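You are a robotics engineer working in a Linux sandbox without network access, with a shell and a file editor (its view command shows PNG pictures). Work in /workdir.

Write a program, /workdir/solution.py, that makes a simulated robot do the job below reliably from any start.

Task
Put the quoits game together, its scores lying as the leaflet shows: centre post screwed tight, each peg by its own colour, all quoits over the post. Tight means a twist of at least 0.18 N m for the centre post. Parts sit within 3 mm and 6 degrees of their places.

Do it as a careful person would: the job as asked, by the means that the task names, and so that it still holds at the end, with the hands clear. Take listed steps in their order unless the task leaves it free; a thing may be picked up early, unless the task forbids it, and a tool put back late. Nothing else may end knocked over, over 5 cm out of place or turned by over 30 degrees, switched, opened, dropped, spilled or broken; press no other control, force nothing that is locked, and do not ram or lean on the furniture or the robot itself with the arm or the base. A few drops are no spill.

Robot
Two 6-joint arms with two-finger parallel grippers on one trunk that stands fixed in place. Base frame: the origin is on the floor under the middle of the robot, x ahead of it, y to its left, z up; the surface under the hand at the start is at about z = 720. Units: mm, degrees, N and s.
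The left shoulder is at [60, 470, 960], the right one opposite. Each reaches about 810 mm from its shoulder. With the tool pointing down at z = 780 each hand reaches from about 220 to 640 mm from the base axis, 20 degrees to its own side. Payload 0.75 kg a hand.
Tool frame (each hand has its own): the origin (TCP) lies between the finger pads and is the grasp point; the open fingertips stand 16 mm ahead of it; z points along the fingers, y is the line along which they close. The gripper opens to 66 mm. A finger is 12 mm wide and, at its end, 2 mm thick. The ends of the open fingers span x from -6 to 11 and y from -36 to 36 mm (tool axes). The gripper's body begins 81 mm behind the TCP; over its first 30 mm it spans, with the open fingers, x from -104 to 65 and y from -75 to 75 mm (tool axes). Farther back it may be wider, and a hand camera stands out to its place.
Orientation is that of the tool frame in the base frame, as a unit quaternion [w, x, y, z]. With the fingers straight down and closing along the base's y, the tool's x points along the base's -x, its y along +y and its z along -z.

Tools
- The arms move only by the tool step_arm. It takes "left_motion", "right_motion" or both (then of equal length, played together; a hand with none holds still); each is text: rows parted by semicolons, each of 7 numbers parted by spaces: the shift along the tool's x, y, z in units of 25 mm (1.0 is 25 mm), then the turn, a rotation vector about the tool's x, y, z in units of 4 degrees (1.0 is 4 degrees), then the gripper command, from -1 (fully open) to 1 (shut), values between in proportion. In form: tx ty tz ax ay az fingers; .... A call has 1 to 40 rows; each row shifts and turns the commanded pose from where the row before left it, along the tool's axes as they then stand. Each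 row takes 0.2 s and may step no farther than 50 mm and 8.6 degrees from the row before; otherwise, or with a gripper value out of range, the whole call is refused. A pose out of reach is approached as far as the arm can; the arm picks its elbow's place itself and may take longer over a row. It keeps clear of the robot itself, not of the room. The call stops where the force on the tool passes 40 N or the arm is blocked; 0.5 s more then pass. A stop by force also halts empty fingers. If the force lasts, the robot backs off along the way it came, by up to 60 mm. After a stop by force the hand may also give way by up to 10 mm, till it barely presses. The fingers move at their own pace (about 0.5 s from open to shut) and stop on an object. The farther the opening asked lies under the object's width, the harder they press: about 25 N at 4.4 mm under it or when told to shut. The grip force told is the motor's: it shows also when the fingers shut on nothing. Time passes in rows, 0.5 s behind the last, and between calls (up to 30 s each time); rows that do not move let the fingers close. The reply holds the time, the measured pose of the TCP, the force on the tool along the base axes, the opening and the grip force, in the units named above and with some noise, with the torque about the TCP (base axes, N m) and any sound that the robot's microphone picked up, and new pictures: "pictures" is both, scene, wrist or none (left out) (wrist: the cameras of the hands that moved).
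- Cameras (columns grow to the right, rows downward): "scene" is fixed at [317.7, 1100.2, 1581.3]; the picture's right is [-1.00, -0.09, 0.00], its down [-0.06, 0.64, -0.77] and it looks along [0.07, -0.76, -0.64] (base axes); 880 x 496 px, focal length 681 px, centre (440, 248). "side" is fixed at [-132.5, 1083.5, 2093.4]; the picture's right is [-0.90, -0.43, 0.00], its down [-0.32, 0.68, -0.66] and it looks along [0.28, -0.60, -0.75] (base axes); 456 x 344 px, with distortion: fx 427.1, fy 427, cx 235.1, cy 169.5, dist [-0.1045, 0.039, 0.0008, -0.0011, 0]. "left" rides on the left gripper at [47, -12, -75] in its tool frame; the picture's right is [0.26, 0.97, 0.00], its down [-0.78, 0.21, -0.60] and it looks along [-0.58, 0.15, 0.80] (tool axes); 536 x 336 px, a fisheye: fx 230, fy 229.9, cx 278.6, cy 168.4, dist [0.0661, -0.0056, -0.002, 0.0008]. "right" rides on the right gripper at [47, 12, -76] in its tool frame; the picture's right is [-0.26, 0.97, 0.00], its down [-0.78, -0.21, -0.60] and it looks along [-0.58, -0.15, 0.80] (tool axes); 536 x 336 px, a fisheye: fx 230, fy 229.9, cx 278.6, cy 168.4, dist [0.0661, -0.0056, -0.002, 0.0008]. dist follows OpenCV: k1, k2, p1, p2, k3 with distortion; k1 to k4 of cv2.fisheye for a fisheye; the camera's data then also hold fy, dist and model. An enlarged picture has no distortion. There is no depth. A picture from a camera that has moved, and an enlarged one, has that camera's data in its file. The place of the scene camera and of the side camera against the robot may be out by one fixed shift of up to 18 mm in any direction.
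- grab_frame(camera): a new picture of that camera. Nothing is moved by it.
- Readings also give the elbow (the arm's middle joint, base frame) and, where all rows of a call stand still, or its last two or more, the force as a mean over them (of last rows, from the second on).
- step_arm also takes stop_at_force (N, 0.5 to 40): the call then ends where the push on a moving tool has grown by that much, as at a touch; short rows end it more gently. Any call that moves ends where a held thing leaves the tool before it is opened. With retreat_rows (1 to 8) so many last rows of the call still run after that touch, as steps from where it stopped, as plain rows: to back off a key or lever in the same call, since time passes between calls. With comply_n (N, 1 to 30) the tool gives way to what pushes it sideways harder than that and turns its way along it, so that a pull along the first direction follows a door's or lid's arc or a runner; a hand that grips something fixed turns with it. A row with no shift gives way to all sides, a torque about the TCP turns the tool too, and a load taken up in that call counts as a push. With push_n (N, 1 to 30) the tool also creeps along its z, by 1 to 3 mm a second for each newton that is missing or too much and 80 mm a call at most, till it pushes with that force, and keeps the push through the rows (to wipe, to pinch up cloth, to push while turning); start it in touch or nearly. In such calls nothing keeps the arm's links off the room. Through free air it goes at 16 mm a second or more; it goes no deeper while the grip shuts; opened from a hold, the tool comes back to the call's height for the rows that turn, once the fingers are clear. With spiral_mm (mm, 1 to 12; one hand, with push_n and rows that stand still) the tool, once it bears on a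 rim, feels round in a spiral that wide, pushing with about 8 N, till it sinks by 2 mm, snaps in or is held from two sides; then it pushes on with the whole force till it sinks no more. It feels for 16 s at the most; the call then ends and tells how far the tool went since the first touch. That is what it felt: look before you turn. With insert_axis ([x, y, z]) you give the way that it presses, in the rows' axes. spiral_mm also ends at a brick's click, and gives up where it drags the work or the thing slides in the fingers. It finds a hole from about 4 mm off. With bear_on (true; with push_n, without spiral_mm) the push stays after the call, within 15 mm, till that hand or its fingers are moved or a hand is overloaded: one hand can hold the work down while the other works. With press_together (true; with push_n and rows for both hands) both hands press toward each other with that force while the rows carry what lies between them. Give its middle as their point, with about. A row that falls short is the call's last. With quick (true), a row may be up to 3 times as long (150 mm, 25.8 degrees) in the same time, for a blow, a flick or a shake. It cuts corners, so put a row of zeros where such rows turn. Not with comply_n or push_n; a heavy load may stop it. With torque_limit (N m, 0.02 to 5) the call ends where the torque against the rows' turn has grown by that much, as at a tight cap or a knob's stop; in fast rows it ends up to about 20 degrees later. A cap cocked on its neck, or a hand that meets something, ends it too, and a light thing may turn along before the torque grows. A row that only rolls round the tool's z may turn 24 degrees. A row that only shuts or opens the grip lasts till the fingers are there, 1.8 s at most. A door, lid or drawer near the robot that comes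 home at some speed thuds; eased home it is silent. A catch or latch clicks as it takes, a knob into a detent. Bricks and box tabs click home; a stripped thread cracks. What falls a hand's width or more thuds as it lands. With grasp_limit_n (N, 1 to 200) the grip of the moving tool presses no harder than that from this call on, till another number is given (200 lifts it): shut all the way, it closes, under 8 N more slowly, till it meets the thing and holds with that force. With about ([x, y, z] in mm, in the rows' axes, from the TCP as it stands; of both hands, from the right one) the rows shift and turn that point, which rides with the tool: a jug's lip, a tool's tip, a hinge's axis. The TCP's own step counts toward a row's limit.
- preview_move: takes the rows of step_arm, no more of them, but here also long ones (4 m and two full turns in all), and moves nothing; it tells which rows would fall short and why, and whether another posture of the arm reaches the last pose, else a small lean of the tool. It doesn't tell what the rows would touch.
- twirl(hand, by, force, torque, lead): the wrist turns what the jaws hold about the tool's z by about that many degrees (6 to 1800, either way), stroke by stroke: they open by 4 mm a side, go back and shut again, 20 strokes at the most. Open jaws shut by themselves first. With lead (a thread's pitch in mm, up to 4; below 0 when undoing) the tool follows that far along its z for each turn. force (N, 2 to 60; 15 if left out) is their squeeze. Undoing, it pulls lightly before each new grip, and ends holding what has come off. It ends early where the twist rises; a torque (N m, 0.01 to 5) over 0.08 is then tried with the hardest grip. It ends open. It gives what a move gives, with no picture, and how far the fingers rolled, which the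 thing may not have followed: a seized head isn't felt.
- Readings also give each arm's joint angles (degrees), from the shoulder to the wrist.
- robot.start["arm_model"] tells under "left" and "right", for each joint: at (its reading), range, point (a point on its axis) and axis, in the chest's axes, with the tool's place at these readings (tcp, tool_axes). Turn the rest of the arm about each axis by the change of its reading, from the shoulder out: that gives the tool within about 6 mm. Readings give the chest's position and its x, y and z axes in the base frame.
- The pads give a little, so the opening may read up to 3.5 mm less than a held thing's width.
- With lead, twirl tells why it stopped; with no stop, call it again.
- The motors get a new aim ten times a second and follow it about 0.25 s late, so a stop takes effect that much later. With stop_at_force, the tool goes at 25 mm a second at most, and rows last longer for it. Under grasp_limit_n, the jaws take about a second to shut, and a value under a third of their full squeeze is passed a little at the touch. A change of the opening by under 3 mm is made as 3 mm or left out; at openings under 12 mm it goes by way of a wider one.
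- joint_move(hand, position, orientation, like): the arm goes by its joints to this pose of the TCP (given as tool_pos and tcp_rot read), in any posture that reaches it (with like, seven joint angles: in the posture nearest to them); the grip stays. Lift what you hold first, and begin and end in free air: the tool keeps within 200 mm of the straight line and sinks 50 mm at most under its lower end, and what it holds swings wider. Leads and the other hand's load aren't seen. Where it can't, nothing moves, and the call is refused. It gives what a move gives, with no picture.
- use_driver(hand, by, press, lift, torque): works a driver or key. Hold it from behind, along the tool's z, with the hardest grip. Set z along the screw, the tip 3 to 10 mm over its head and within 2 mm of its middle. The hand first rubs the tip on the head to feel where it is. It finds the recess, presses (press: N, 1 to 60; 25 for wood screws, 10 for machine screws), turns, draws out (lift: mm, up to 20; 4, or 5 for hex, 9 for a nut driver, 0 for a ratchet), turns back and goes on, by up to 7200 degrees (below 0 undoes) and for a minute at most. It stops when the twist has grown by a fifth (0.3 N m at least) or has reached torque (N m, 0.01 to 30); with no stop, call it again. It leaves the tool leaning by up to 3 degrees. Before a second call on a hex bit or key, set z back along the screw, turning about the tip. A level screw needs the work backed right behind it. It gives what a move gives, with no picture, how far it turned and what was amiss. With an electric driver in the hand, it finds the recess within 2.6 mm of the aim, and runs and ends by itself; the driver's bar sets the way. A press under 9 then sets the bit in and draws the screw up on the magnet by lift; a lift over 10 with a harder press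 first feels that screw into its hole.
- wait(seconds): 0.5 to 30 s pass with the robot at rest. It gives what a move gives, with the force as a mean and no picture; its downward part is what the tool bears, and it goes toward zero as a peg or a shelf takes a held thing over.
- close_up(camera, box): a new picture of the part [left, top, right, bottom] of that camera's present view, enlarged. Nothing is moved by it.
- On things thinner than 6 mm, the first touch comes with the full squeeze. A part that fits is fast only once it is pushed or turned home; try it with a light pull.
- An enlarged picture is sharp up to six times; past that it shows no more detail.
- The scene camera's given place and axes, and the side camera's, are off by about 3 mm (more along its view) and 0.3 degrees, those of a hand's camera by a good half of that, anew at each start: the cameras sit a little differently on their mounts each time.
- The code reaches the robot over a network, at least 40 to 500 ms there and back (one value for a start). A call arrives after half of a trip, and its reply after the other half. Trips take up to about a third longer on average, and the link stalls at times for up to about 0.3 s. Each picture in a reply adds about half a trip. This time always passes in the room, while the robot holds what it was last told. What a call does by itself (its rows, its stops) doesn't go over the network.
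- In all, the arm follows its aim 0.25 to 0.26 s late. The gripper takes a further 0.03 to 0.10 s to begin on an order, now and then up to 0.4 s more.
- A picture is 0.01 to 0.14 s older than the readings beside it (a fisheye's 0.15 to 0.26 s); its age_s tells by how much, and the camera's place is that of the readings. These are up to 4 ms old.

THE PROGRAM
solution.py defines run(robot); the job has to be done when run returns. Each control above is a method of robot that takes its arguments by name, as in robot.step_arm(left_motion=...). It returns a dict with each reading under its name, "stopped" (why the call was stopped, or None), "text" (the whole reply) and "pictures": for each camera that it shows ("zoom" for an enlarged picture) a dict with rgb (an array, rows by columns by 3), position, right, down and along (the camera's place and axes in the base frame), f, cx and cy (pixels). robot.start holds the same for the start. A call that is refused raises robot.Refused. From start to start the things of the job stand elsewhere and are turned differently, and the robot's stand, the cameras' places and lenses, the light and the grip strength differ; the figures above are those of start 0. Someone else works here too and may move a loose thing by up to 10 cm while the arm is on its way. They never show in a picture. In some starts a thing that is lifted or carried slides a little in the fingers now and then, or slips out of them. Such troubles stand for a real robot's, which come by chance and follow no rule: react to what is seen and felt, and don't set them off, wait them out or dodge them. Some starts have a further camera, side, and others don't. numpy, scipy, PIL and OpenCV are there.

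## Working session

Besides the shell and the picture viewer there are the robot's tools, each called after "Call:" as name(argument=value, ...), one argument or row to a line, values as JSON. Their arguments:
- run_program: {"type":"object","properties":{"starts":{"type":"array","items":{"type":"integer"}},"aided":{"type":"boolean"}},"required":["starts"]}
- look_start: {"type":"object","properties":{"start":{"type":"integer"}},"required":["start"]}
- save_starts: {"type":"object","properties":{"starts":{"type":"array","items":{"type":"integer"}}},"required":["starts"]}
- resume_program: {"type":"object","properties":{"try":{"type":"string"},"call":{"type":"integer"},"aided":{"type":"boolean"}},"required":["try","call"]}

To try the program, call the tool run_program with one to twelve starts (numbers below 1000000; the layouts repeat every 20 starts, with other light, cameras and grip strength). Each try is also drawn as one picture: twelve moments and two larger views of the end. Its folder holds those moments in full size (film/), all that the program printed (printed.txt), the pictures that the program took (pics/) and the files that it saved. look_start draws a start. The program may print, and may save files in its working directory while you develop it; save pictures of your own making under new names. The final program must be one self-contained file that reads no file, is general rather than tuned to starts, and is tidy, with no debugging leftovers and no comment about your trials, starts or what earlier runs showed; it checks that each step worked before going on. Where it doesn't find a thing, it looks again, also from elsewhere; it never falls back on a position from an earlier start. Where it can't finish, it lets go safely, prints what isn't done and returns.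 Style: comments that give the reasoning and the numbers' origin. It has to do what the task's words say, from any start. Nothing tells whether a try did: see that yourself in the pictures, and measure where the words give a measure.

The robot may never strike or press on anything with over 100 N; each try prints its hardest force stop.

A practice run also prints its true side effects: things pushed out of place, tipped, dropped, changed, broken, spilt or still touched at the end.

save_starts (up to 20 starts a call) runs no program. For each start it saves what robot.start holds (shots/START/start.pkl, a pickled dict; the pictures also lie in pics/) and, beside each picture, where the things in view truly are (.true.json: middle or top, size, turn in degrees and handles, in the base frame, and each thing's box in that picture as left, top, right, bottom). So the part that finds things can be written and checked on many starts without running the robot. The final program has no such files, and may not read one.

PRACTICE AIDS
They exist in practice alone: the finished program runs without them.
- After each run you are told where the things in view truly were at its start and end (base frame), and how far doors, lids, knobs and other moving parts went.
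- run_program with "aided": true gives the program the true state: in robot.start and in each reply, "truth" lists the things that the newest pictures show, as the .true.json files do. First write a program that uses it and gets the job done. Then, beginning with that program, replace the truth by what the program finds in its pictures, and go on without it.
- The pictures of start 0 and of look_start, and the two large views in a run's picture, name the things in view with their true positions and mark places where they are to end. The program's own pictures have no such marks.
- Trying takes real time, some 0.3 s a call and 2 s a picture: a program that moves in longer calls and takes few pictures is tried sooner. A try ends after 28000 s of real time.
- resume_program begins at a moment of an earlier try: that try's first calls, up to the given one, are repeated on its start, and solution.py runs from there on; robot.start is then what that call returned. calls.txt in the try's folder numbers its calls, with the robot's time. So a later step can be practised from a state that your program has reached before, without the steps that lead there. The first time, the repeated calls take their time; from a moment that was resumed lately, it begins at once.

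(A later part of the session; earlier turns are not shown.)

```bash
cd /workdir; cat parts/p3_vision.py; sed -n 1,200p parts/p4_world.py
```

```text
# ---------------------------------------------------------------------------------------------
# Reading a hand camera's picture.
# ---------------------------------------------------------------------------------------------

def ramp(value, zero, one):
    return np.clip((value - zero) / (one - zero), 0, 1)


def sample(image, pixels):
    """Bilinear look-up at any array of pixels; zero outside the picture."""
    flat = pixels.reshape(-1, 2).astype(np.float32)
    rows = len(flat) // 4096 + 1  # cv2.remap takes at most 32767 a side
    grid = np.resize(flat, (rows, min(len(flat) + 1, 4096), 2))
    values = cv2.remap(image, grid, None, cv2.INTER_LINEAR, borderMode=cv2.BORDER_CONSTANT)
    return values.reshape(-1, *image.shape[2:])[:len(flat)].reshape(pixels.shape[:-1] + image.shape[2:])


def blocked(eye, points, planes, margin):
    """Which sight lines from eye to the points pass through a convex solid grown by margin."""
    start = planes[:, :3] @ eye + planes[:, 3] - margin
    rate = (points - eye) @ planes[:, :3].T
    crossing = -start / np.where(abs(rate) < 1e-9, 1e-9, rate)
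    enter = np.where(rate < 0, crossing, 0).max(1)
    leave = np.where(rate >= 0, crossing, 1).min(1)
    return np.maximum(enter, 0) < np.minimum(leave, 1)


def camera_pose(data):
    u, _, v = np.linalg.svd(np.column_stack([data["right"], data["down"], data["along"]]))
    return pose(u @ v, data["position"])


# A shape's pose in the camera's frame, the picture's normal equations (H, g) for a twist of that
# pose, the number of edge samples in view, and the share of them that fit.
Fit = collections.namedtuple("Fit", "pose H g in_view quality")


class Picture:
    """One picture, with a map for each colour of the kit and a map of where it shows the room."""

    TABLE_TINT = np.array([-0.14, 0.08])  # log(R/G), log(B/G) of the table under neutral light

    def __init__(self, data):
        self.focal = np.array([data["f"], data.get("fy", data["f"])])
        self.centre = np.array([data["cx"], data["cy"]]) - 0.5
        self.fisheye = data["dist"] if data.get("model") == "fisheye" else None
        self.image = cv2.GaussianBlur(data["rgb"].astype(np.float32), (0, 0), 0.8)
        self.clear = np.ones(self.image.shape[:2], np.float32)

    def project(self, points):
        z = points[..., 2]
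        if self.fisheye is None:
            gain = 1 / np.maximum(z, 1e-3)
        else:
            r = np.hypot(points[..., 0], points[..., 1]) + 1e-9
            angle = np.arctan2(r, z)
            a2, k = np.minimum(angle ** 2, 2.0), self.fisheye
            gain = angle * (1 + a2 * (k[0] + a2 * (k[1] + a2 * (k[2] + a2 * k[3])))) / r
        return points[..., :2] * gain[..., None] * self.focal + self.centre

    def rays(self, pixels):
        flat = (pixels - self.centre) / self.focal
        if self.fisheye is None:
            return unit(np.concatenate([flat, np.ones_like(flat[..., :1])], -1))
        angles = np.linspace(0, 1.4, 200)
        radii = (self.project(np.column_stack([np.sin(angles), 0 * angles, np.cos(angles)]))[:, 0]
                 - self.centre[0]) / self.focal[0]
        angle = np.interp(np.linalg.norm(flat, axis=-1, keepdims=True), radii, angles)
        return np.concatenate([unit(flat) * np.sin(angle), np.cos(angle)], -1)

    def mask(self, tool, fingers):
        """Marks the fingers (tool: their frame in the camera's) and the lens's black rim."""
        height, width = self.clear.shape
        grid = np.stack(np.meshgrid(np.arange(1.5, width, 4), np.arange(1.5, height, 4)), -1)
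        rays = self.rays(grid).reshape(-1, 3)
        hidden = rays[:, 2] < np.cos(np.radians(62))
        for planes in fingers:
            hidden |= blocked(inv(tool)[:3, 3], apply(inv(tool), rays * 200), planes, 0.8)
        small = (~hidden).reshape(grid.shape[:2]).astype(np.float32)
        self.clear = cv2.erode(cv2.resize(small, (width, height)), np.ones((3, 3)), borderValue=0)

    def classify(self, tint):
        """Makes the colour maps and returns the table's tint, from which they all are counted:
        that takes out the camera's colour cast. The limits lie midway between the kit's colours."""
        logs = np.log(cv2.GaussianBlur(self.image, (0, 0), 0.7) + 6)
        chroma = logs[..., [0, 2]] - logs[..., [1]]
        light = self.image.max(2)
        some = chroma[::4, ::4][(self.clear[::4, ::4] > 0.9) & (light[::4, ::4] > 60)]
        for _ in range(5):
            near = some[np.linalg.norm(some - tint, axis=1) < 0.11]
            if len(near) > 300:
                tint = np.clip(np.median(near, axis=0), self.TABLE_TINT - 0.14, self.TABLE_TINT + 0.14)
        a, b = np.moveaxis(chroma - tint, 2, 0)
        glare, white = ramp(light, 215, 250), ramp(self.image.min(2), 215, 238)
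        warm = ramp(a - b + 0.24 * glare, 0.44, 0.60) * (1 - white)  # colours pale as they clip
        maps = {
            "table": ramp(np.hypot(a, b), 0.19, 0.11) * ramp(light, 35, 55) * (1 - white),
            "paper": np.maximum(ramp(a - b, 0.12, 0.22) * ramp(a - b, 0.62, 0.5) * ramp(light, 85, 115), white),
            "wood": warm * ramp(a + 0.1 * glare, 0.05, 0.15) * ramp(a, 0.75, 0.6) * ramp(b, -0.95, -0.75),
            "post": warm * ramp(a, 0.40, 0.50) * ramp(a, 1.0, 0.85) * ramp(b, -0.9, -0.75),
            "red": ramp(a, 0.60, 0.76),
            "blue": ramp(b - a, 0.22, 0.36),
            "green": ramp(a, -0.1, -0.22) * ramp(b, -0.2, -0.35),
            "yellow": ramp(b + 0.6 * a, -0.42, -0.54) * ramp(a, -0.1, 0.05),
        }
        self.maps = [maps[kind].astype(np.float32) for kind in KINDS[:-2]]
        self.grey = self.image.mean(2) + 4
        return tint

    def contrast(self, kind, inside, outside):
        """How well pairs of pixels show an edge of that kind between them, from 0 to 1."""
        if kind < len(self.maps):
            return sample(self.maps[kind], inside) * (1 - sample(self.maps[kind], outside))
        ratio = (sample(self.grey, inside) + 1) / (sample(self.grey, outside) + 1)
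        return ramp(ratio, 1.04, 1.16) if KINDS[kind] == "lighter" else ramp(ratio, 0.85, 0.65)

    def agreement(self, shape, M, moves, gap):
        """How well the shape at M (in the camera's frame), shifted by each of the moves, lies on
        its colours, tested gap mm to both sides of its edges. Each colour counts alike, so that
        the labels tell the bars' ends apart. Hidden edges count as a quarter."""
        points, _, across, _, kinds = shape.edges(inv(M)[:3, 3])
        total, groups = np.zeros(len(moves)), [k for k in set(kinds) if k < len(self.maps)]
        for kind in groups:
            chosen = np.flatnonzero(kinds == kind)
            chosen = chosen[::len(chosen) // 40 + 1]
            inside, outside = (self.project(apply(M, points[chosen] + d * across[chosen]) + moves[:, None])
                               for d in (gap, -gap))
            known = sample(self.clear, inside) * sample(self.clear, outside)
            total += (known * self.contrast(kind, inside, outside) + (1 - known) * 0.25).mean(1)
        return total / max(len(groups), 1)

    def trace(self, shape, M, reach, visible):
        """Seeks each edge of the shape at M up to reach pixels to its sides. Returns the kinds of
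        the samples in view and, for those found: point, pixel, normal in the picture and kind."""
        points, along, across, twins, kinds = shape.edges(inv(M)[:3, 3])
        pixels = self.project(apply(M, points))
        tangent = unit(self.project(apply(M, points + 0.3 * along)) - pixels)
        normal = tangent[:, ::-1] * (1, -1)
        normal *= np.sign(((self.project(apply(M, points + 0.3 * across)) - pixels) * normal).sum(1))[:, None]
        apart = abs(((self.project(apply(M, points + twins)) - pixels) * normal).sum(1))
        keep = np.flatnonzero(((apart == 0) | (apart > 3.5)) & visible(points, pixels))
        keep = keep[np.unique(pixels[keep] // 2, axis=0, return_index=True)[1]]  # closer ones tell nothing new
        if not len(keep):
            return kinds[keep], points[keep], pixels[keep], normal[keep], kinds[keep]
        points, pixels, tangent, normal, kinds = (v[keep] for v in (points, pixels, tangent, normal, kinds))
        steps = np.arange(-reach - 1, reach + 1.01, 0.5)
        across_edge = pixels[:, None] + steps[:, None] * normal[:, None]
        profile = sum(sample(self.image, across_edge + d * tangent[:, None]) for d in (-1, 0, 1)) / 3
        slope = np.linalg.norm(profile[:, 2:] - profile[:, :-2], axis=2)
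        before, here, after = slope[:, :-2], slope[:, 1:-1], slope[:, 2:]
        merit = here * (here >= before) * (here > after) * (here > 5) * np.exp(-0.5 * (steps[2:-2] / (reach + 1)) ** 2)
        for kind in set(kinds):  # 2.5 px from an edge even a soft lens shows the true colour
            rows = kinds == kind
            at, side = across_edge[rows, 2:-2], 2.5 * normal[rows, None]
            # Gloss can wash out a paint's colour, so there any edge will do for want of a better.
            least = 0.2 if KINDS[kind] in COLOURS + ("post",) else 0.0
            merit[rows] *= np.maximum(ramp(self.contrast(kind, at + side, at - side), 0.2, 0.6), least)
        best = np.arange(len(merit)), merit.argmax(1)
        bend = np.minimum(before[best] - 2 * here[best] + after[best], -1e-6)
        offset = steps[2:-2][best[1]] + 0.25 * (before[best] - after[best]) / bend
        found = merit[best] > 0
        return kinds, points[found], (pixels + offset[:, None] * normal)[found], normal[found], kinds[found]

    def fit(self, shape, M, spread, visible, reaches):
        """Refines the pose M, known with the covariance spread, on the picture's edges.

        Each kind of edge may be displaced as a whole (blur and glare do that). A sample is taken
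        to be good to 0.5 px, several times its noise, as neighbours share their errors."""
        guess, bias, n = M, np.zeros(len(KINDS)), len(KINDS)
        prior = np.zeros((6 + n, 6 + n))
        prior[:6, :6], prior[6:, 6:] = np.linalg.inv(spread), np.eye(n) / 0.35 ** 2
        nudges = [twist(0.01 * e) for e in np.eye(6)]
        for reach in reaches:
            in_view, points, pixels, normal, kinds = self.trace(shape, M, reach, visible)
            if len(points) < 12:
                return Fit(M, None, None, len(in_view), 0.0)
            rough = shape.roughness * self.focal[0] / np.linalg.norm(apply(M, points), axis=1)
            for limit in reach / np.array([2.0, 3.0, 4.0]):
                base, *moved = [((self.project(apply(T, points)) - pixels) * normal).sum(1)
                                for T in [M] + [M @ nudge for nudge in nudges]]
                J = np.column_stack([(m - base) / 0.01 for m in moved] + [np.eye(n)[kinds]])
                miss = base + bias[kinds]
                weight = 1 / (1 + miss ** 2 / (limit ** 2 + rough ** 2)) ** 2 / (0.5 ** 2 + rough ** 2)
                H, g = J.T @ (J * weight[:, None]), J.T @ (weight * miss)
                step = -np.linalg.solve(H + prior, g + prior @ np.concatenate([untwist(inv(guess) @ M), bias]))
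                M, bias = M @ twist(step[:6]), bias + step[6:]
        g = g + H @ step
        mix = H[:6, 6:] @ np.linalg.inv(H[6:, 6:] + prior[6:, 6:])
        # Labels and holes get an equal say: a bar shifted along itself still fits its long edges.
        # Creases show only in some light and get none.
        due, met = np.bincount(in_view, minlength=n), np.bincount(kinds[abs(miss) < 0.9 + rough], minlength=n)
        say = np.minimum(due, 24) * (np.arange(n) != KINDS.index("lighter"))
        return Fit(M, H[:6, :6] - mix @ H[6:, :6], g[:6] - mix @ (g[6:] + prior[6:, 6:] @ bias),
                   len(in_view), say @ (met / np.maximum(due, 1)) / max(say.sum(), 1))

    def blobs(self, kind, least=12):
        """Rays to the middles of the patches of one colour, the largest first."""
        patches = ((self.maps[KINDS.index(kind)] * self.clear) > 0.5).astype(np.uint8)
        patches = cv2.morphologyEx(patches, cv2.MORPH_OPEN, np.ones((3, 3)))
        _, _, stats, middles = cv2.connectedComponentsWithStats(patches)
        order = [i for i in np.argsort(-stats[:, cv2.CC_STAT_AREA]) if i and stats[i, cv2.CC_STAT_AREA] >= least]
        return self.rays(middles[order])
# ---------------------------------------------------------------------------------------------
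# What is where. The joint readings are off by degrees and the parts fit within a millimetre, so
# one Kalman filter estimates the arms' errors, the cameras' mounts and all things' poses from the
# hand cameras' pictures. Hand and target are then known relative to each other.
# ---------------------------------------------------------------------------------------------

TABLE_HEIGHT = 720.0
# Standard deviations (x, y, z, then turns about them) of a pose ...
ANYWHERE = (40, 40, 0.3, 0.2, 0.2, 20)        # ... that lies flat on the table
FALLEN = (40, 40, 10, 10, 10, 20)             # ... that fell, perhaps onto something
NUDGED = (3, 3, 0.3, 0.2, 0.2, 2)             # ... that was just set down or worked on
IN_HAND = (1.5, 0.4, 1.5, 1.0, 3.0, 1.0)      # ... in the fingers, which fix y and the turns about x and z
PICTURE_FLOOR = (0.15, 0.15, 0.2, 0.1, 0.1, 0.06)  # ... from the best picture, as shapes are inexact
GATE = 45.0  # chi-square, 6 degrees of freedom: beyond this a thing is taken to have moved
# Share of its edges that must fit to confirm a thing where it is expected, and to find it
# elsewhere. A wrong match (a peg on a label, a bar slid along itself) gets up to three quarters.
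CONFIRMED, FOUND = 0.6, 0.82


class Filter:
    def __init__(self):
        self.x, self.P = np.zeros(0), np.zeros((0, 0))

    def claim(self, sigmas):
        """Adds unknowns and returns their slice."""
        slot = slice(len(self.x), len(self.x) + len(sigmas))
        self.x, self.P = np.pad(self.x, (0, len(sigmas))), np.pad(self.P, (0, len(sigmas)))
        self.P[slot, slot] = np.diag(np.square(sigmas))
        return slot

    def carry(self, slot, J):
        """The slot's new errors are J times all the old errors."""
        F = np.eye(len(self.x))
        F[slot] = J
        self.P = F @ self.P @ F.T

    def update(self, measure, noise):
        """Iterated update; measure() gives a residual and its Jacobian. False if it fails the gate."""
        before = self.x
        for _ in range(3):
            residual, A = measure()
            innovation = A @ (self.x - before) - residual
            weights = np.linalg.inv(A @ self.P @ A.T + noise)
            gain = self.P @ A.T @ weights
            self.x = before + gain @ innovation
        if innovation @ weights @ innovation > GATE:
            self.x = before
            return False
        keep = np.eye(len(before)) - gain @ A
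        self.P = keep @ self.P @ keep.T + gain @ noise @ gain.T
        return True


class Frame:
    """A pose relative to a parent frame, with six unknowns of the filter for its error."""

    name, misses = "table", 0

    def __init__(self, kalman, parent, local, sigmas):
        self.kalman, self.parent, self.nominal, self.slot = kalman, parent, local, kalman.claim(sigmas)

    @property
    def local(self):
        return self.nominal @ twist(self.kalman.x[self.slot])

    @property
    def pose(self):
        return self.parent.pose @ self.local if self.parent else self.local

    def jacobian(self):
        """The twist of this frame for each of the filter's unknowns."""
        J = adjoint(inv(self.local)) @ self.parent.jacobian() if self.parent else np.zeros((6, len(self.kalman.x)))
        J[:, self.slot] += np.eye(6)
        return J

    def seen_from(self, other):
        """This frame's pose in the other, and the Jacobian of that."""
        M = inv(other.pose) @ self.pose
        return M, self.jacobian() - adjoint(inv(M)) @ other.jacobian()


class Tool:
    """A hand's true tool frame: the read joint angles, plus fixed offsets, plus a part that
    changes with posture (sag, play in the gears) and is forgotten over about 40 degrees."""

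    OFFSETS = np.array([2.0, 1.5, 1.5, 3.0, 3.0, 5.0])
    WANDER = np.array([0.12, 0.15, 0.15, 0.3, 0.25, 0.3])

    def __init__(self, kalman, kinematics, read):
        self.kalman, self.kinematics, self.q = kalman, kinematics, kinematics.inverse(read)
        self.offsets, self.wander = kalman.claim(self.OFFSETS), kalman.claim(self.WANDER)

    @property
    def error(self):
        return self.kalman.x[self.offsets] + self.kalman.x[self.wander]

    @property
    def pose(self):
        return self.kinematics.forward(self.q + self.error)

    def jacobian(self):
        back, J = inv(self.pose), np.zeros((6, len(self.kalman.x)))
        columns = [untwist(back @ self.kinematics.forward(self.q + self.error + 0.01 * e)) / 0.01 for e in np.eye(6)]
        J[:, self.offsets] = J[:, self.wander] = np.transpose(columns)
        return J

    def moved(self, read):
        q = self.kinematics.inverse(read)
        kept = np.exp(-np.linalg.norm(q - self.q) / 40)
        self.q, kalman = q, self.kalman
        kalman.x[self.wander] *= kept
        kalman.carry(self.wander, kept * np.eye(len(kalman.x))[self.wander])
        kalman.P[self.wander, self.wander] += np.diag((1 - kept ** 2) * self.WANDER ** 2)

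    def strained(self):
        """Pressing takes up the play in the gears, which the readings don't show."""
        self.kalman.P[self.wander, self.wander] += np.diag(4 * self.WANDER ** 2)


class Thing(Frame):
    """stances are the poses in which it can rest on the table, at x = y = 0."""

    def __init__(self, kalman, name, shape, stances):
        super().__init__(kalman, None, np.eye(4), np.zeros(6))
        self.name, self.shape, self.stances = name, shape, stances
        self.wooden = KINDS.index("wood") in shape.samples[:, 18]
        self.seen = None     # the last view that showed it
        self.misses = 0      # pictures in a row that should have shown it here and didn't
        self.fallen = False

    @property
    def known(self):
        return self.parent is not None

    @property
    def missing(self):
        return not self.known or self.misses > 0

    @property
    def whereabouts(self):
        return FALLEN if self.fallen else ANYWHERE

    def lineage(self):
        return [self] + (self.parent.lineage() if isinstance(self.parent, Thing) else [])

    def upright(self):
        return self.shape.round and self.pose[2, 2] > 0.7

    def rivals(self):
        """Other poses that may be the true one where the expected one fits poorly: slid and
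        swung between the fingertips, or for a lying pin the other way round."""
        if isinstance(self.parent, Tool):
            pivot = shift(*PAD)
            return [pivot @ pose(ry(swing), (x, 0, z)) @ inv(pivot) @ self.local for swing in range(-24, 25, 6)
                    for x, z in ((0, 0), (0, 6), (0, -6), (0, 12), (6, 0), (-6, 0))]
        return [self.reversed(self.local)] if self.shape.round and abs(self.pose[2, 2]) < 0.5 else []

    def reversed(self, local):
        middle = shift(*self.shape.marks[0][1])
        return local @ middle @ pose(rx(180)) @ inv(middle)

    def resting(self):
        """The stance nearest to how it lies now."""
        return max(self.stances, key=lambda stance: stance[2, :3] @ self.pose[2, :3])

    def levelled(self, T):
        """The pose T, turned so that it lies level or stands plumb."""
        axis = T[:3, 2]
        lying = self.shape.round and abs(axis[2]) < 0.7
        return pose(turn_onto(axis, axis * (1, 1, 0) if lying else UP) @ T[:3, :3], T[:3, 3])

    def spread(self, sigmas, local):
        """Covariance of a twist of the pose local, from deviations along its parent's axes."""
        held = isinstance(self.parent, Tool)  # then it turns about the TCP, else about itself
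        A = adjoint(inv(local) if held else pose(local[:3, :3].T)) * sigmas
        A[5] *= not self.shape.round
        return A @ A.T + 1e-6 * np.eye(6)

    def put(self, parent, local, sigmas):
        self.parent, self.nominal, self.misses = parent, local, 0
        self.kalman.x[self.slot] = 0
        self.kalman.carry(self.slot, 0)
        self.loosen(sigmas)

    def loosen(self, sigmas):
        self.kalman.P[self.slot, self.slot] += self.spread(sigmas, self.local)


class View:
    """A picture, the frame of the camera that took it, and the things that may hide others."""

    def __init__(self, picture, camera, things):
        self.picture, self.camera, self.things = picture, camera, things

    def visibility(self, thing, M):
        """A test for points of a thing that is at about M: in the open, and hidden by no other?"""
        T, eye = self.camera.pose @ M, self.camera.pose[:3, 3]
        others = []
        for other in self.things:
            if other.known and other is not thing and not other.misses:
```

```bash
cd /workdir; sed -n 200,400p parts/p4_world.py; cat parts/p6_plan.py
```

```text
            if other.known and other is not thing and not other.misses:
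                # What is mounted on the thing goes wherever the thing is tried.
                place = T @ inv(thing.pose) @ other.pose if thing in other.lineage() else other.pose
                others.append((inv(place), other))

        def visible(points, pixels):
            shown = sample(self.picture.clear, pixels) > 0.9
            ends = apply(T, points)
            for back, other in others:
                # An edge is not hidden by what it rests on, but wood doesn't show before wood.
                beyond, shape = 150 if thing.wooden and other.wooden else -5, other.shape
                start, stop = apply(back, eye), apply(back, ends + beyond * unit(ends - eye))
                near = np.linalg.norm(np.cross(unit(stop - start), shape.middle - start), axis=1) < shape.size + 2
                rows = np.flatnonzero(shown & near)
                for planes in shape.solids if len(rows) else ():
                    shown[rows] &= ~blocked(start, stop[rows], planes, 1.2)
            return shown
        return visible

    def reach(self, thing, M, spread):
        """Pixels by which spread lets the thing's edges stray (3 sigma)."""
        stray = np.sqrt(np.trace(spread[:3, :3]) + np.trace(spread[3:, 3:]) * np.radians(thing.shape.size) ** 2)
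        return 2 + 3 * stray * self.picture.focal[0] / np.linalg.norm(apply(M, thing.shape.middle))

    def fit(self, thing, M, spread):
        reaches = [r for r in (12, 7, 4) if r < 1.4 * self.reach(thing, M, spread)] + [2.5, 2]
        return self.picture.fit(thing.shape, M, spread, self.visibility(thing, M), reaches)


class World:
    def __init__(self):
        self.kalman = kalman = Filter()
        self.table = Frame(kalman, None, shift(z=TABLE_HEIGHT), (0, 0, 2, 0.05, 0.05, 0))
        flat = [np.eye(4)]
        self.lower = Thing(kalman, "lower bar", bar_shape(True, ("red", "blue")), flat)
        self.upper = Thing(kalman, "upper bar", bar_shape(False, ("yellow", "green")), flat)
        self.post = Thing(kalman, "centre post", post_shape(), [pose(ry(90), POST_RADIUS * UP)])
        self.pegs = [Thing(kalman, c + " peg", peg_shape(c), [shift(z=RACK_FLOOR)]) for c in COLOURS]
        self.quoits = [Thing(kalman, "quoit %d" % n, ring_shape(), [shift(z=ROPE_RADIUS)]) for n in (1, 2, 3)]
        self.rack = Thing(kalman, "rack", rack_shape(), flat)
        self.leaflet = Thing(kalman, "leaflet", leaflet_shape(), flat)
        self.kit = [self.lower, self.upper, *self.pegs, self.post, *self.quoits]
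        self.things = self.kit + [self.rack, self.leaflet]

    def absorb(self, frame, camera, fit):
        """Updates the filter with a fitted pose of the frame."""
        strength, axes = np.linalg.eigh(fit.H)
        root, axes = np.sqrt(strength[strength > 1e-4]), axes[:, strength > 1e-4]
        L = root[:, None] * axes.T

        def measure():
            M, J = frame.seen_from(camera)
            return L @ untwist(inv(fit.pose) @ M) + axes.T @ fit.g / root, L @ J
        return self.kalman.update(measure, np.eye(len(L)) + (L * np.square(PICTURE_FLOOR)) @ L.T)

    def track(self, thing, view):
        """Refines a thing that is where it should be. True if so, False if it plainly isn't there,
        None if the picture doesn't show enough of that place."""
        M, J = thing.seen_from(view.camera)
        sight = apply(thing.pose, thing.shape.middle) - view.camera.pose[:3, 3]
        if np.linalg.norm(sight) > 150 and unit(sight)[2] > -0.45:  # far off and seen edge-on
            return None
        spread = J @ self.kalman.P @ J.T + np.diag(np.square(NUDGED)) / 25
        vague = thing.parent is self.table and view.reach(thing, M, spread) > 14
        fit = view.fit(thing, M, spread)
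        if fit.in_view < 24:
            return None
        if fit.quality < 0.92:
            fits = [view.fit(thing, M @ inv(thing.local) @ rival, spread + thing.spread(IN_HAND, rival))
                    for rival in thing.rivals()]
            best = max([fit] + [other for other in fits if other.in_view > 0.6 * fit.in_view], key=lambda f: f.quality)
            if best.quality > max(FOUND, fit.quality + 0.06):
                held = isinstance(thing.parent, Tool)
                sigmas = 2 * np.array(IN_HAND) if held else thing.whereabouts
                return self.relocate(thing, thing.parent, thing.local @ inv(M) @ best.pose, sigmas, view, best)
        if fit.quality > (FOUND if vague else CONFIRMED) and self.absorb(thing, view.camera, fit):
            return True
        return False if fit.in_view > 45 or (fit.in_view > 30 and fit.quality < 0.45) else None

    def relocate(self, thing, parent, local, sigmas, view, fit):
        """Forgets where the thing was and takes it to be where it was fitted, if that can be."""
        before = thing.parent, thing.nominal, thing.misses, self.kalman.x.copy(), self.kalman.P.copy()
        thing.put(parent, local, sigmas)
        if self.absorb(thing, view.camera, fit):
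            return True
        thing.parent, thing.nominal, thing.misses, self.kalman.x, self.kalman.P = before
        return False

    def guesses(self, thing, view):
        """Resting poses, in the table's frame, that put the thing on patches of its colours."""
        picture, eye = view.picture, inv(self.table.pose) @ view.camera.pose
        grid = np.array(list(itertools.product((-6, 0, 6), (-6, 0, 6), (0,))))
        scored = []
        for (kind, mark), stance in itertools.product(thing.shape.marks, thing.stances):
            upright = thing.shape.round and stance[2, 2] > 0.9
            moves = np.vstack([grid, 2 * grid, grid / 2]) if upright else grid
            for ray in picture.blobs(kind)[:12 if upright else 4] @ eye[:3, :3].T:
                if ray[2] > -0.4:  # flatter than 24 degrees: too far off for a fit
                    continue
                spot = eye[:3, 3] + ray * (apply(stance, mark)[2] - eye[2, 3]) / ray[2]
                around = spot + [rz(angle)[:, 0] * 65 for angle in range(0, 360, 15)]
                table, paper = (sample(picture.maps[KINDS.index(k)], picture.project(apply(inv(eye), around))).sum()
                                for k in ("table", "paper"))
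                if paper > 2 * table:  # a drawing on the leaflet
                    continue
                tries, gap = [], np.clip(np.linalg.norm(spot - eye[:3, 3]) / 65, 4, 6)  # 3.5 px
                for yaw in [0] if upright else range(0, 360, 12 if thing.shape.round else 4):
                    T = pose(rz(yaw)) @ stance
                    T[:3, 3] += spot - apply(T, mark)
                    scores = picture.agreement(thing.shape, inv(eye) @ T, moves @ eye[:3, :3], gap)
                    tries.append((scores.max(), shift(*moves[scores.argmax()]) @ T))
                scored.append(max(tries, key=lambda pair: pair[0]))
        return [T for score, T in sorted(scored, key=lambda pair: -pair[0]) if score > 0.3][:5]

    def search(self, thing, view):
        """Seeks a thing anywhere on the table in this picture, and moves it there if found."""
        table, J = self.table.seen_from(view.camera)
        twins = [t for t in self.quoits if thing in self.quoits and t is not thing and t.known and not t.misses]
        found = []
        for local in self.guesses(thing, view):
            lying = thing.shape.round and local[2, 2] < 0.5  # then either end may be the dome
            for option in [local] + [thing.reversed(local)] * bool(lying):
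                A = adjoint(inv(option)) @ J
                spread = A @ self.kalman.P @ A.T + thing.spread(np.minimum(thing.whereabouts, (4, 4, 6, 6, 6, 4)), option)
                fit = view.fit(thing, table @ option, spread)
                T = view.camera.pose @ fit.pose
                if (fit.in_view > 30 and fit.quality > FOUND and self.within_reach(T)
                        and all(distance(T, t.pose) > RING_RADIUS for t in twins)):
                    found.append((fit.quality * min(fit.in_view, 80), fit, option))
        if not found:
            return False
        _, fit, local = max(found, key=lambda entry: entry[0])
        if thing.known and not thing.shape.round and self.absorb(thing, view.camera, fit):
            return True  # it was the camera's place that was off
        return self.relocate(thing, self.table, local, thing.whereabouts, view, fit)

    def lose(self, thing):
        """The thing has left the fingers or its seat. It is first sought below where it was."""
        if thing in self.pegs and len(thing.stances) == 1:
            thing.stances.append(pose(ry(90), PEG_RADIUS * UP))
        below = shift(*(inv(self.table.pose) @ thing.pose)[:2, 3]) @ pose(rz(heading(thing.pose[:, 0])))
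        thing.put(self.table, below @ thing.stances[0], NUDGED)
        thing.misses, thing.fallen = 1, True

    @staticmethod
    def within_reach(T):
        """Rules out like things on other tables: no arm gets farther out than this."""
        return 120 < T[0, 3] < 900 and abs(T[1, 3]) < 720

    def take_in(self, view):
        """Learns what a picture tells. Large things come first, as they best steady the camera."""
        for thing in self.kit + [self.rack]:
            there = self.track(thing, view) if thing.known else None
            lost = not thing.known or (thing.parent is self.table and (there is False or thing.misses))
            if not there and lost and thing is not self.rack and self.search(thing, view):
                there = True
            if there:
                thing.seen, thing.misses = view, 0
            elif there is False:
                thing.misses += 1
        if self.upper.parent is self.lower and self.lower.seen is not view:  # either bar vouches for the cross
            self.lower.misses = 0 if self.upper.seen is view else max(self.lower.misses, self.upper.misses)
        for one, other in itertools.combinations(self.quoits, 2):
            if one.parent is other.parent is self.table and distance(one.pose, other.pose) < RING_RADIUS:
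                other.parent = None  # the same quoit, found twice

    def fit_rack(self):
        """The rack lies centred under its row of pegs."""
        feet = np.array([peg.local[:3, 3] for peg in self.pegs]) * (1, 1, 0)
        row = np.linalg.svd(feet - feet.mean(0))[2][0]
        self.rack.put(self.table, pose(rz(heading(row)), feet.mean(0)), NUDGED)

    def fit_leaflet(self, views):
        """Finds the leaflet, which faces the robot from behind the kit: first on a coarse grid,
        then on finer ones. views holds pairs of a picture and its camera's pose."""
        best, spans = np.array([640.0, 100.0, 0.0]), np.array([240.0, 420.0, 24.0])
        for step in (12.0, 4.0, 1.5):
            xs, ys, yaws = (np.arange(-span, span + 1e-6, size) + middle for middle, span, size
                            in zip(best, spans, (step, step, step / 3)))
            spots, middle = np.array(list(itertools.product(xs, ys, [0]))), np.array([*best[:2], 0])
            scores = np.array([sum(picture.agreement(self.leaflet.shape, inv(eye) @ self.table.pose @ pose(rz(yaw), middle),
                                                     (spots - middle) @ eye[:3, :3], step + 2) for picture, eye in views)
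                               for yaw in yaws])
            turn, spot = np.unravel_index(scores.argmax(), scores.shape)
            best, spans = np.array([*spots[spot, :2], yaws[turn]]), 1.5 * np.array([step, step, step / 3])
        self.leaflet.put(self.table, pose(rz(best[2]), (*best[:2], 0)), NUDGED)
        return scores.max() / len(views)

    def clearance(self, points, ignore=()):
        """Least distance of the points from the known things, counted up to 60 mm."""
        least = 60.0
        for thing in self.things:
            if thing.known and thing not in ignore:
                near = apply(inv(thing.pose), points)
                near = near[np.linalg.norm(near - thing.shape.middle, axis=1) < thing.shape.size + least]
                for planes in thing.shape.solids if len(near) else ():
                    least = min(least, (near @ planes[:, :3].T + planes[:, 3]).max(1).min())
        return least
# ---------------------------------------------------------------------------------------------
# Choosing an arm, a grip and a place.
# ---------------------------------------------------------------------------------------------

# tool: the tool's pose in the thing's frame. opening: of the fingers before and after the hold.
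Grip = collections.namedtuple("Grip", "cost tool opening")
Move = collections.namedtuple("Move", "arm grip place")


def low_grip(point, R, floor, opening):
    """A tool pose with the axes R, its pads over the point and its lowest corner at the height floor."""
    across = opening / 2 + FINGER_AT_TIP[3]
    tips = [(x, y, FINGERTIP) for x in FINGER_AT_TIP[:2] for y in (-across, across)]
    return pose(R, (*(point - R @ PAD)[:2], floor - (tips @ R.T)[:, 2].min()))


def turned(T, step=15):
    """The place T at all turns about its z."""
    return [T @ pose(rz(angle)) for angle in range(0, 360, step)]


def lean_cost(lean):
    return (lean / 15) ** 2


class Planner:
    def __init__(self, world, arms):
        self.world, self.arms = world, arms
        self.edges = None  # the lines that bound the table top
        self.site = None   # the lower bar's pose in the finished game

    def grips(self, thing, T, purpose):
        """Ways to hold the thing when it is at T, the most sure-footed first."""
        world, T, options = self.world, thing.levelled(T), []
        floor = apply(T, thing.shape.cloud)[:, 2].min()
        # By the robot's platform, the gripper's rails may have room only if it is canted sideways.
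        if thing in (world.lower, world.upper):
            # 44 mm from the middle the fingers just clear the other bar; for a mere carry the
            # upper bar is best held at its balance point.
            spots = (-44, 44, -60, 60) if purpose == "fit" else (-36, 36, -60, 60, *[0] * (thing is world.upper))
            ways = list(itertools.product(spots, (0, 12, -12, 24, -24, 36), [0]))
            ways += itertools.product((-36, 36), (0, 20, -20, 36), (8, -8, 15, -15, 21, -21) * (purpose == "carry"))
            for (spot, lean, cant), flip in itertools.product(ways, (0, 180)):
                R, opening = looking_down(heading(T[:, 0]) + flip, lean, cant), 54 if cant else 62
                tool = low_grip(apply(T, (spot, 0, 0)), R, floor + (1 if cant else 5), BAR_WIDTH)
                options.append((lean_cost(lean) + (spot / 30) ** 2 + abs(cant), tool, opening))
        elif thing in world.quoits:
            for yaw, lean in itertools.product(range(0, 360, 15), (0, 12, -12, 22, -22, 31, -31, 40)):
                options.append((lean_cost(lean), low_grip(T[:3, 3], looking_down(yaw, lean), floor + 1, 33), 33))
        else:
            radius, length = (POST_RADIUS, POST_LENGTH) if thing is world.post else (PEG_RADIUS, PEG_LENGTH)
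            if T[2, 2] > 0.7:
                leans = (0,) if purpose == "screw" else (0, 10, -10, 20, -20, 30)
                for yaw, lean in itertools.product(range(0, 360, 15), leans):
                    R = looking_down(yaw, lean)
                    tool = pose(R, apply(T, (72 if thing is world.post else 42) * UP) - R @ (PAD * (purpose != "screw", 1, 1)))
                    options.append((lean_cost(lean), tool, 2 * radius + 18))
            else:
                # To stand a pin up, the hand leans toward its foot and ends leaning the other way.
                ways = ([(180, 40, 0), (180, 30, 0), (0, -28, 0), (180, 20, 0), (0, -20, 0)] if purpose == "stand"
                        else itertools.product((0, 180), (0, 15, -15, 30), (0, 14, -14, 26, -26, 36, -36)))
                spot = length - radius - 16 if purpose == "stand" else length / 2
                for flip, lean, cant in ways:
                    R, opening = looking_down(heading(T[:, 2]) + flip, lean, cant), 2 * radius + (11 if cant else 22)
                    tool = low_grip(apply(T, spot * UP), R, floor + (1 if cant else 2.5), 2 * radius)
                    options.append((lean_cost(45 * (purpose == "stand") - abs(lean)) + abs(cant) / 3, tool, opening))
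        return sorted((Grip(cost, inv(T) @ tool, opening) for cost, tool, opening in options), key=lambda g: g.cost)

    def strain(self, arm, T, opening, thing, hover, near=()):
        """A cost for handling the thing at the tool pose T and hover mm above it; None where it
        can't be done. The fingers, but not the gripper's body, may come close to what is in near."""
        if not (arm.reaches(T, opening) and arm.reaches(shift(z=hover) @ T, opening, 4.0)):
            return None
        points = apply(T, arm.cloud(opening))
        body = points[arm.cloud(opening)[:, 2] < -40]
        room = min(self.world.clearance(np.vstack([points, points + hover * UP]), [thing, *near]),
                   body[:, 2].min() - self.world.table.pose[2, 3])
        if room < 4 or (near and self.world.clearance(body, [thing]) < 4):
            return None
        k = arm.kinematics
        q = k.inverse(T)
        # A stretched arm is stiff along itself and sags; a wound-up wrist has no roll to spare.
        return (3 * ramp(room, 20, 4) + 3 * ramp(np.linalg.norm(k.wrist(T)), k.stretch - 50, k.stretch - 8)
                + (q[5] / 150) ** 2 + 2 * ramp(q[4], 40, 15))

    def direct(self, thing, places, purpose, near=(), T=None):
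        """The cost of the best single move of the thing to one of the places, and that move. It
        starts from T, or else from where the thing is, which may be in a hand."""
        holder = next((arm for arm in self.arms if arm.held is thing and T is None), None)
        T = thing.pose if T is None else T
        if holder:
            grip = Grip(0, inv(thing.local), holder.grip.opening)
            options = [(grip, holder)] * bool(purpose != "screw" or grip.tool[2, 2] < -0.99)
        else:
            options = itertools.product(self.grips(thing, T, purpose), self.arms)
        best = np.inf, None
        for grip, arm in options:
            if grip.cost + 0.7 >= best[0]:  # no later grip can be much better
                break
            spots = [place for place in places if arm.in_range(place @ grip.tool)]
            pick = None if not spots else 0 if holder else self.strain(arm, T @ grip.tool, grip.opening, thing, 35)
            for place in spots if pick is not None and grip.cost + pick < best[0] else ():
                put = self.strain(arm, place @ grip.tool, grip.opening, thing, 45, near)
                if put is not None and grip.cost + pick + put < best[0]:
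                    best = grip.cost + pick + put, Move(arm, grip, place)
        return best

    def relayed(self, thing, places, purpose, near=()):
        """The next move toward one of the places: straight there, or else to a spot on the table
        from where another grip or the other arm gets it there."""
        best, found = self.direct(thing, places, purpose, near), 0
        # A cost of 9 is as bad as handling it twice. A peg won't stand on its tenon.
        if best[0] > 9 and not (thing in self.world.pegs and thing.upright()):
            between = (thing.pose[:3, 3] + places[0][:3, 3]) / 2
            for variants in itertools.islice(self.spots(thing, thing.resting(), between), 80):
                for T in variants[:1] if thing.upright() else variants:
                    first, move = self.direct(thing, variants if thing.upright() else [T], "carry")
                    total = first + 5 + (self.direct(thing, places, purpose, near, T)[0] if move else np.inf)
                    found += total < np.inf
                    if total < best[0]:
                        best = total, move
                if found > 8:
                    break
        return best[1]

    def map_table(self, views):
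        """The table top is the hull of the largest patch that the pictures show in its colour."""
        grid = np.stack(np.broadcast_arrays(np.arange(Arm.PLATFORM_X, 950, 10)[:, None], np.arange(-800, 800, 10),
                                            self.world.table.pose[2, 3]), -1)
        votes = 0
        for picture, eye in views:
            pixels = picture.project(apply(inv(eye), grid))
            votes += sample(picture.clear, pixels) * (sample(picture.maps[KINDS.index("table")], pixels) - 0.6)
        patches = cv2.morphologyEx((votes > 0).astype(np.uint8), cv2.MORPH_OPEN, np.ones((3, 3)))
        _, labels, stats, _ = cv2.connectedComponentsWithStats(cv2.morphologyEx(patches, cv2.MORPH_CLOSE, np.ones((1, 11))))
        self.edges = ConvexHull(grid[labels == 1 + stats[1:, cv2.CC_STAT_AREA].argmax(), :2]).equations

    def on_table(self, points):
        return (points[:, :2] @ self.edges[:, :2].T + self.edges[:, 2]).max() < -15

    def cross_lines(self, T):
        """Points along the middle lines of both bars, for a lower bar at T."""
        along = np.linspace(-BAR_HALF + 10, BAR_HALF - 10, 14)[:, None]
        return apply(T, np.vstack([along * (1, 0, 0), along * (0, 1, 0)]) + 12 * UP)

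    def gap_to_cross(self, T, points):
        return np.linalg.norm(self.cross_lines(T)[:, None, :2] - points[:, :2], axis=2).min() - BAR_WIDTH / 2

    def in_the_way(self, T, moving):
        """The loose things that a cross at T would come too near."""
        world = self.world
        loose = [world.post, *world.quoits] + [world.upper] * moving
        return [t for t in loose if t.parent is world.table and self.gap_to_cross(T, apply(t.pose, t.shape.cloud)) < 14]

    def spots(self, thing, stance, near):
        """Yields free places on the table, first those near a point and in easy reach; each is a
        list of turned variants."""
        world = self.world
        site = world.lower.pose if world.upper.parent is world.lower else self.site
        grid = np.array(list(itertools.product(range(270, 640, 30), range(-540, 640, 30), [0])))
        out = np.min([np.linalg.norm((grid - arm.kinematics.shoulder)[:, :2], axis=1) for arm in self.arms], axis=0)
        rank = np.linalg.norm((grid - near)[:, :2], axis=1) + 2 * np.maximum(out - 540, 0) + 2 * np.maximum(310 - grid[:, 0], 0)
        upright = thing.shape.round and stance[2, 2] > 0.7
        for point in grid[np.argsort(rank)]:
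            variants = []
            for T in [turn @ stance for turn in turned(np.eye(4), 30)]:
                T = world.table.pose @ shift(*(point - apply(T, thing.shape.middle) * (1, 1, 0))) @ T
                points = apply(T, thing.shape.cloud[::3])
                if (upright and variants) or (
                        self.on_table(points) and world.clearance(points, [thing]) > 24
                        and (site is None or thing is world.lower or self.gap_to_cross(site, points) > 24)):
                    variants.append(T)
                elif upright:
                    break
            if variants:
                yield variants

    def choose_site(self):
        """Chooses the lower bar's place, and returns whether it has to be moved there. The arm by
        the rack must reach all four holes, and the other arm should get to the post with the quoits."""
        world, lower, upper = self.world, self.world.lower, self.world.upper
        near, far = sorted((arm.kinematics for arm in self.arms),
                           key=lambda k: np.linalg.norm(k.shoulder - world.rack.pose[:3, 3]))
        loose = [t for t in world.kit if t not in world.pegs]
        grid = itertools.product(range(330, 560, 20), range(-20, 340, 20), range(0, 90, 15))
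        rated = []
        for T in [lower.pose] + [world.table.pose @ pose(rz(yaw), (x, y, 0)) for x, y, yaw in grid]:
            moving = bool(distance(T, lower.pose) > 0)
            holes = apply(T, [(HOLE_AT, 0, 0), (-HOLE_AT, 0, 0), (0, HOLE_AT, 0), (0, -HOLE_AT, 0)])
            # Distances beyond the arms' stretch; leaning the hand by 15 degrees makes up for 50 mm.
            farthest = np.linalg.norm((holes - near.shoulder)[:, :2], axis=1).max() - near.stretch
            middle, across = (np.linalg.norm((T[:3, 3] - k.shoulder)[:2]) - k.stretch for k in (near, far))
            if farthest > 45 or middle > -45 or holes[:, 0].min() < 245 or not self.on_table(holes):
                continue
            room = world.clearance(self.cross_lines(T), loose) - BAR_WIDTH / 2
            if room > 15:
                rated.append((3 * moving + 6 * ramp(farthest, -65, 45) ** 2 + 4 * ramp(across, 0, 80)
                              + 3 * ramp(holes[:, 0].min(), 280, 245) + 4 * ramp(room, 38, 15)
                              + 1.5 * len(self.in_the_way(T, moving)), moving, T))
        best = np.inf, False
        for cost, moving, place in sorted(rated, key=lambda entry: entry[0])[:12]:
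            for T in turned(place, 90) if moving else [place]:
                handling = [self.direct(upper, [T @ pose(rz(90))], "fit", loose, upper.pose)[0],
                            self.direct(lower, [T], "carry", loose)[0] if moving else 0]
                total = cost + np.minimum(handling, 12).sum() / 4  # 12: by way of the table
                if total < best[0]:
                    best, self.site = (total, moving), T
        if not rated:
            raise Setback("there is no room for the cross")
        return best[1]
```

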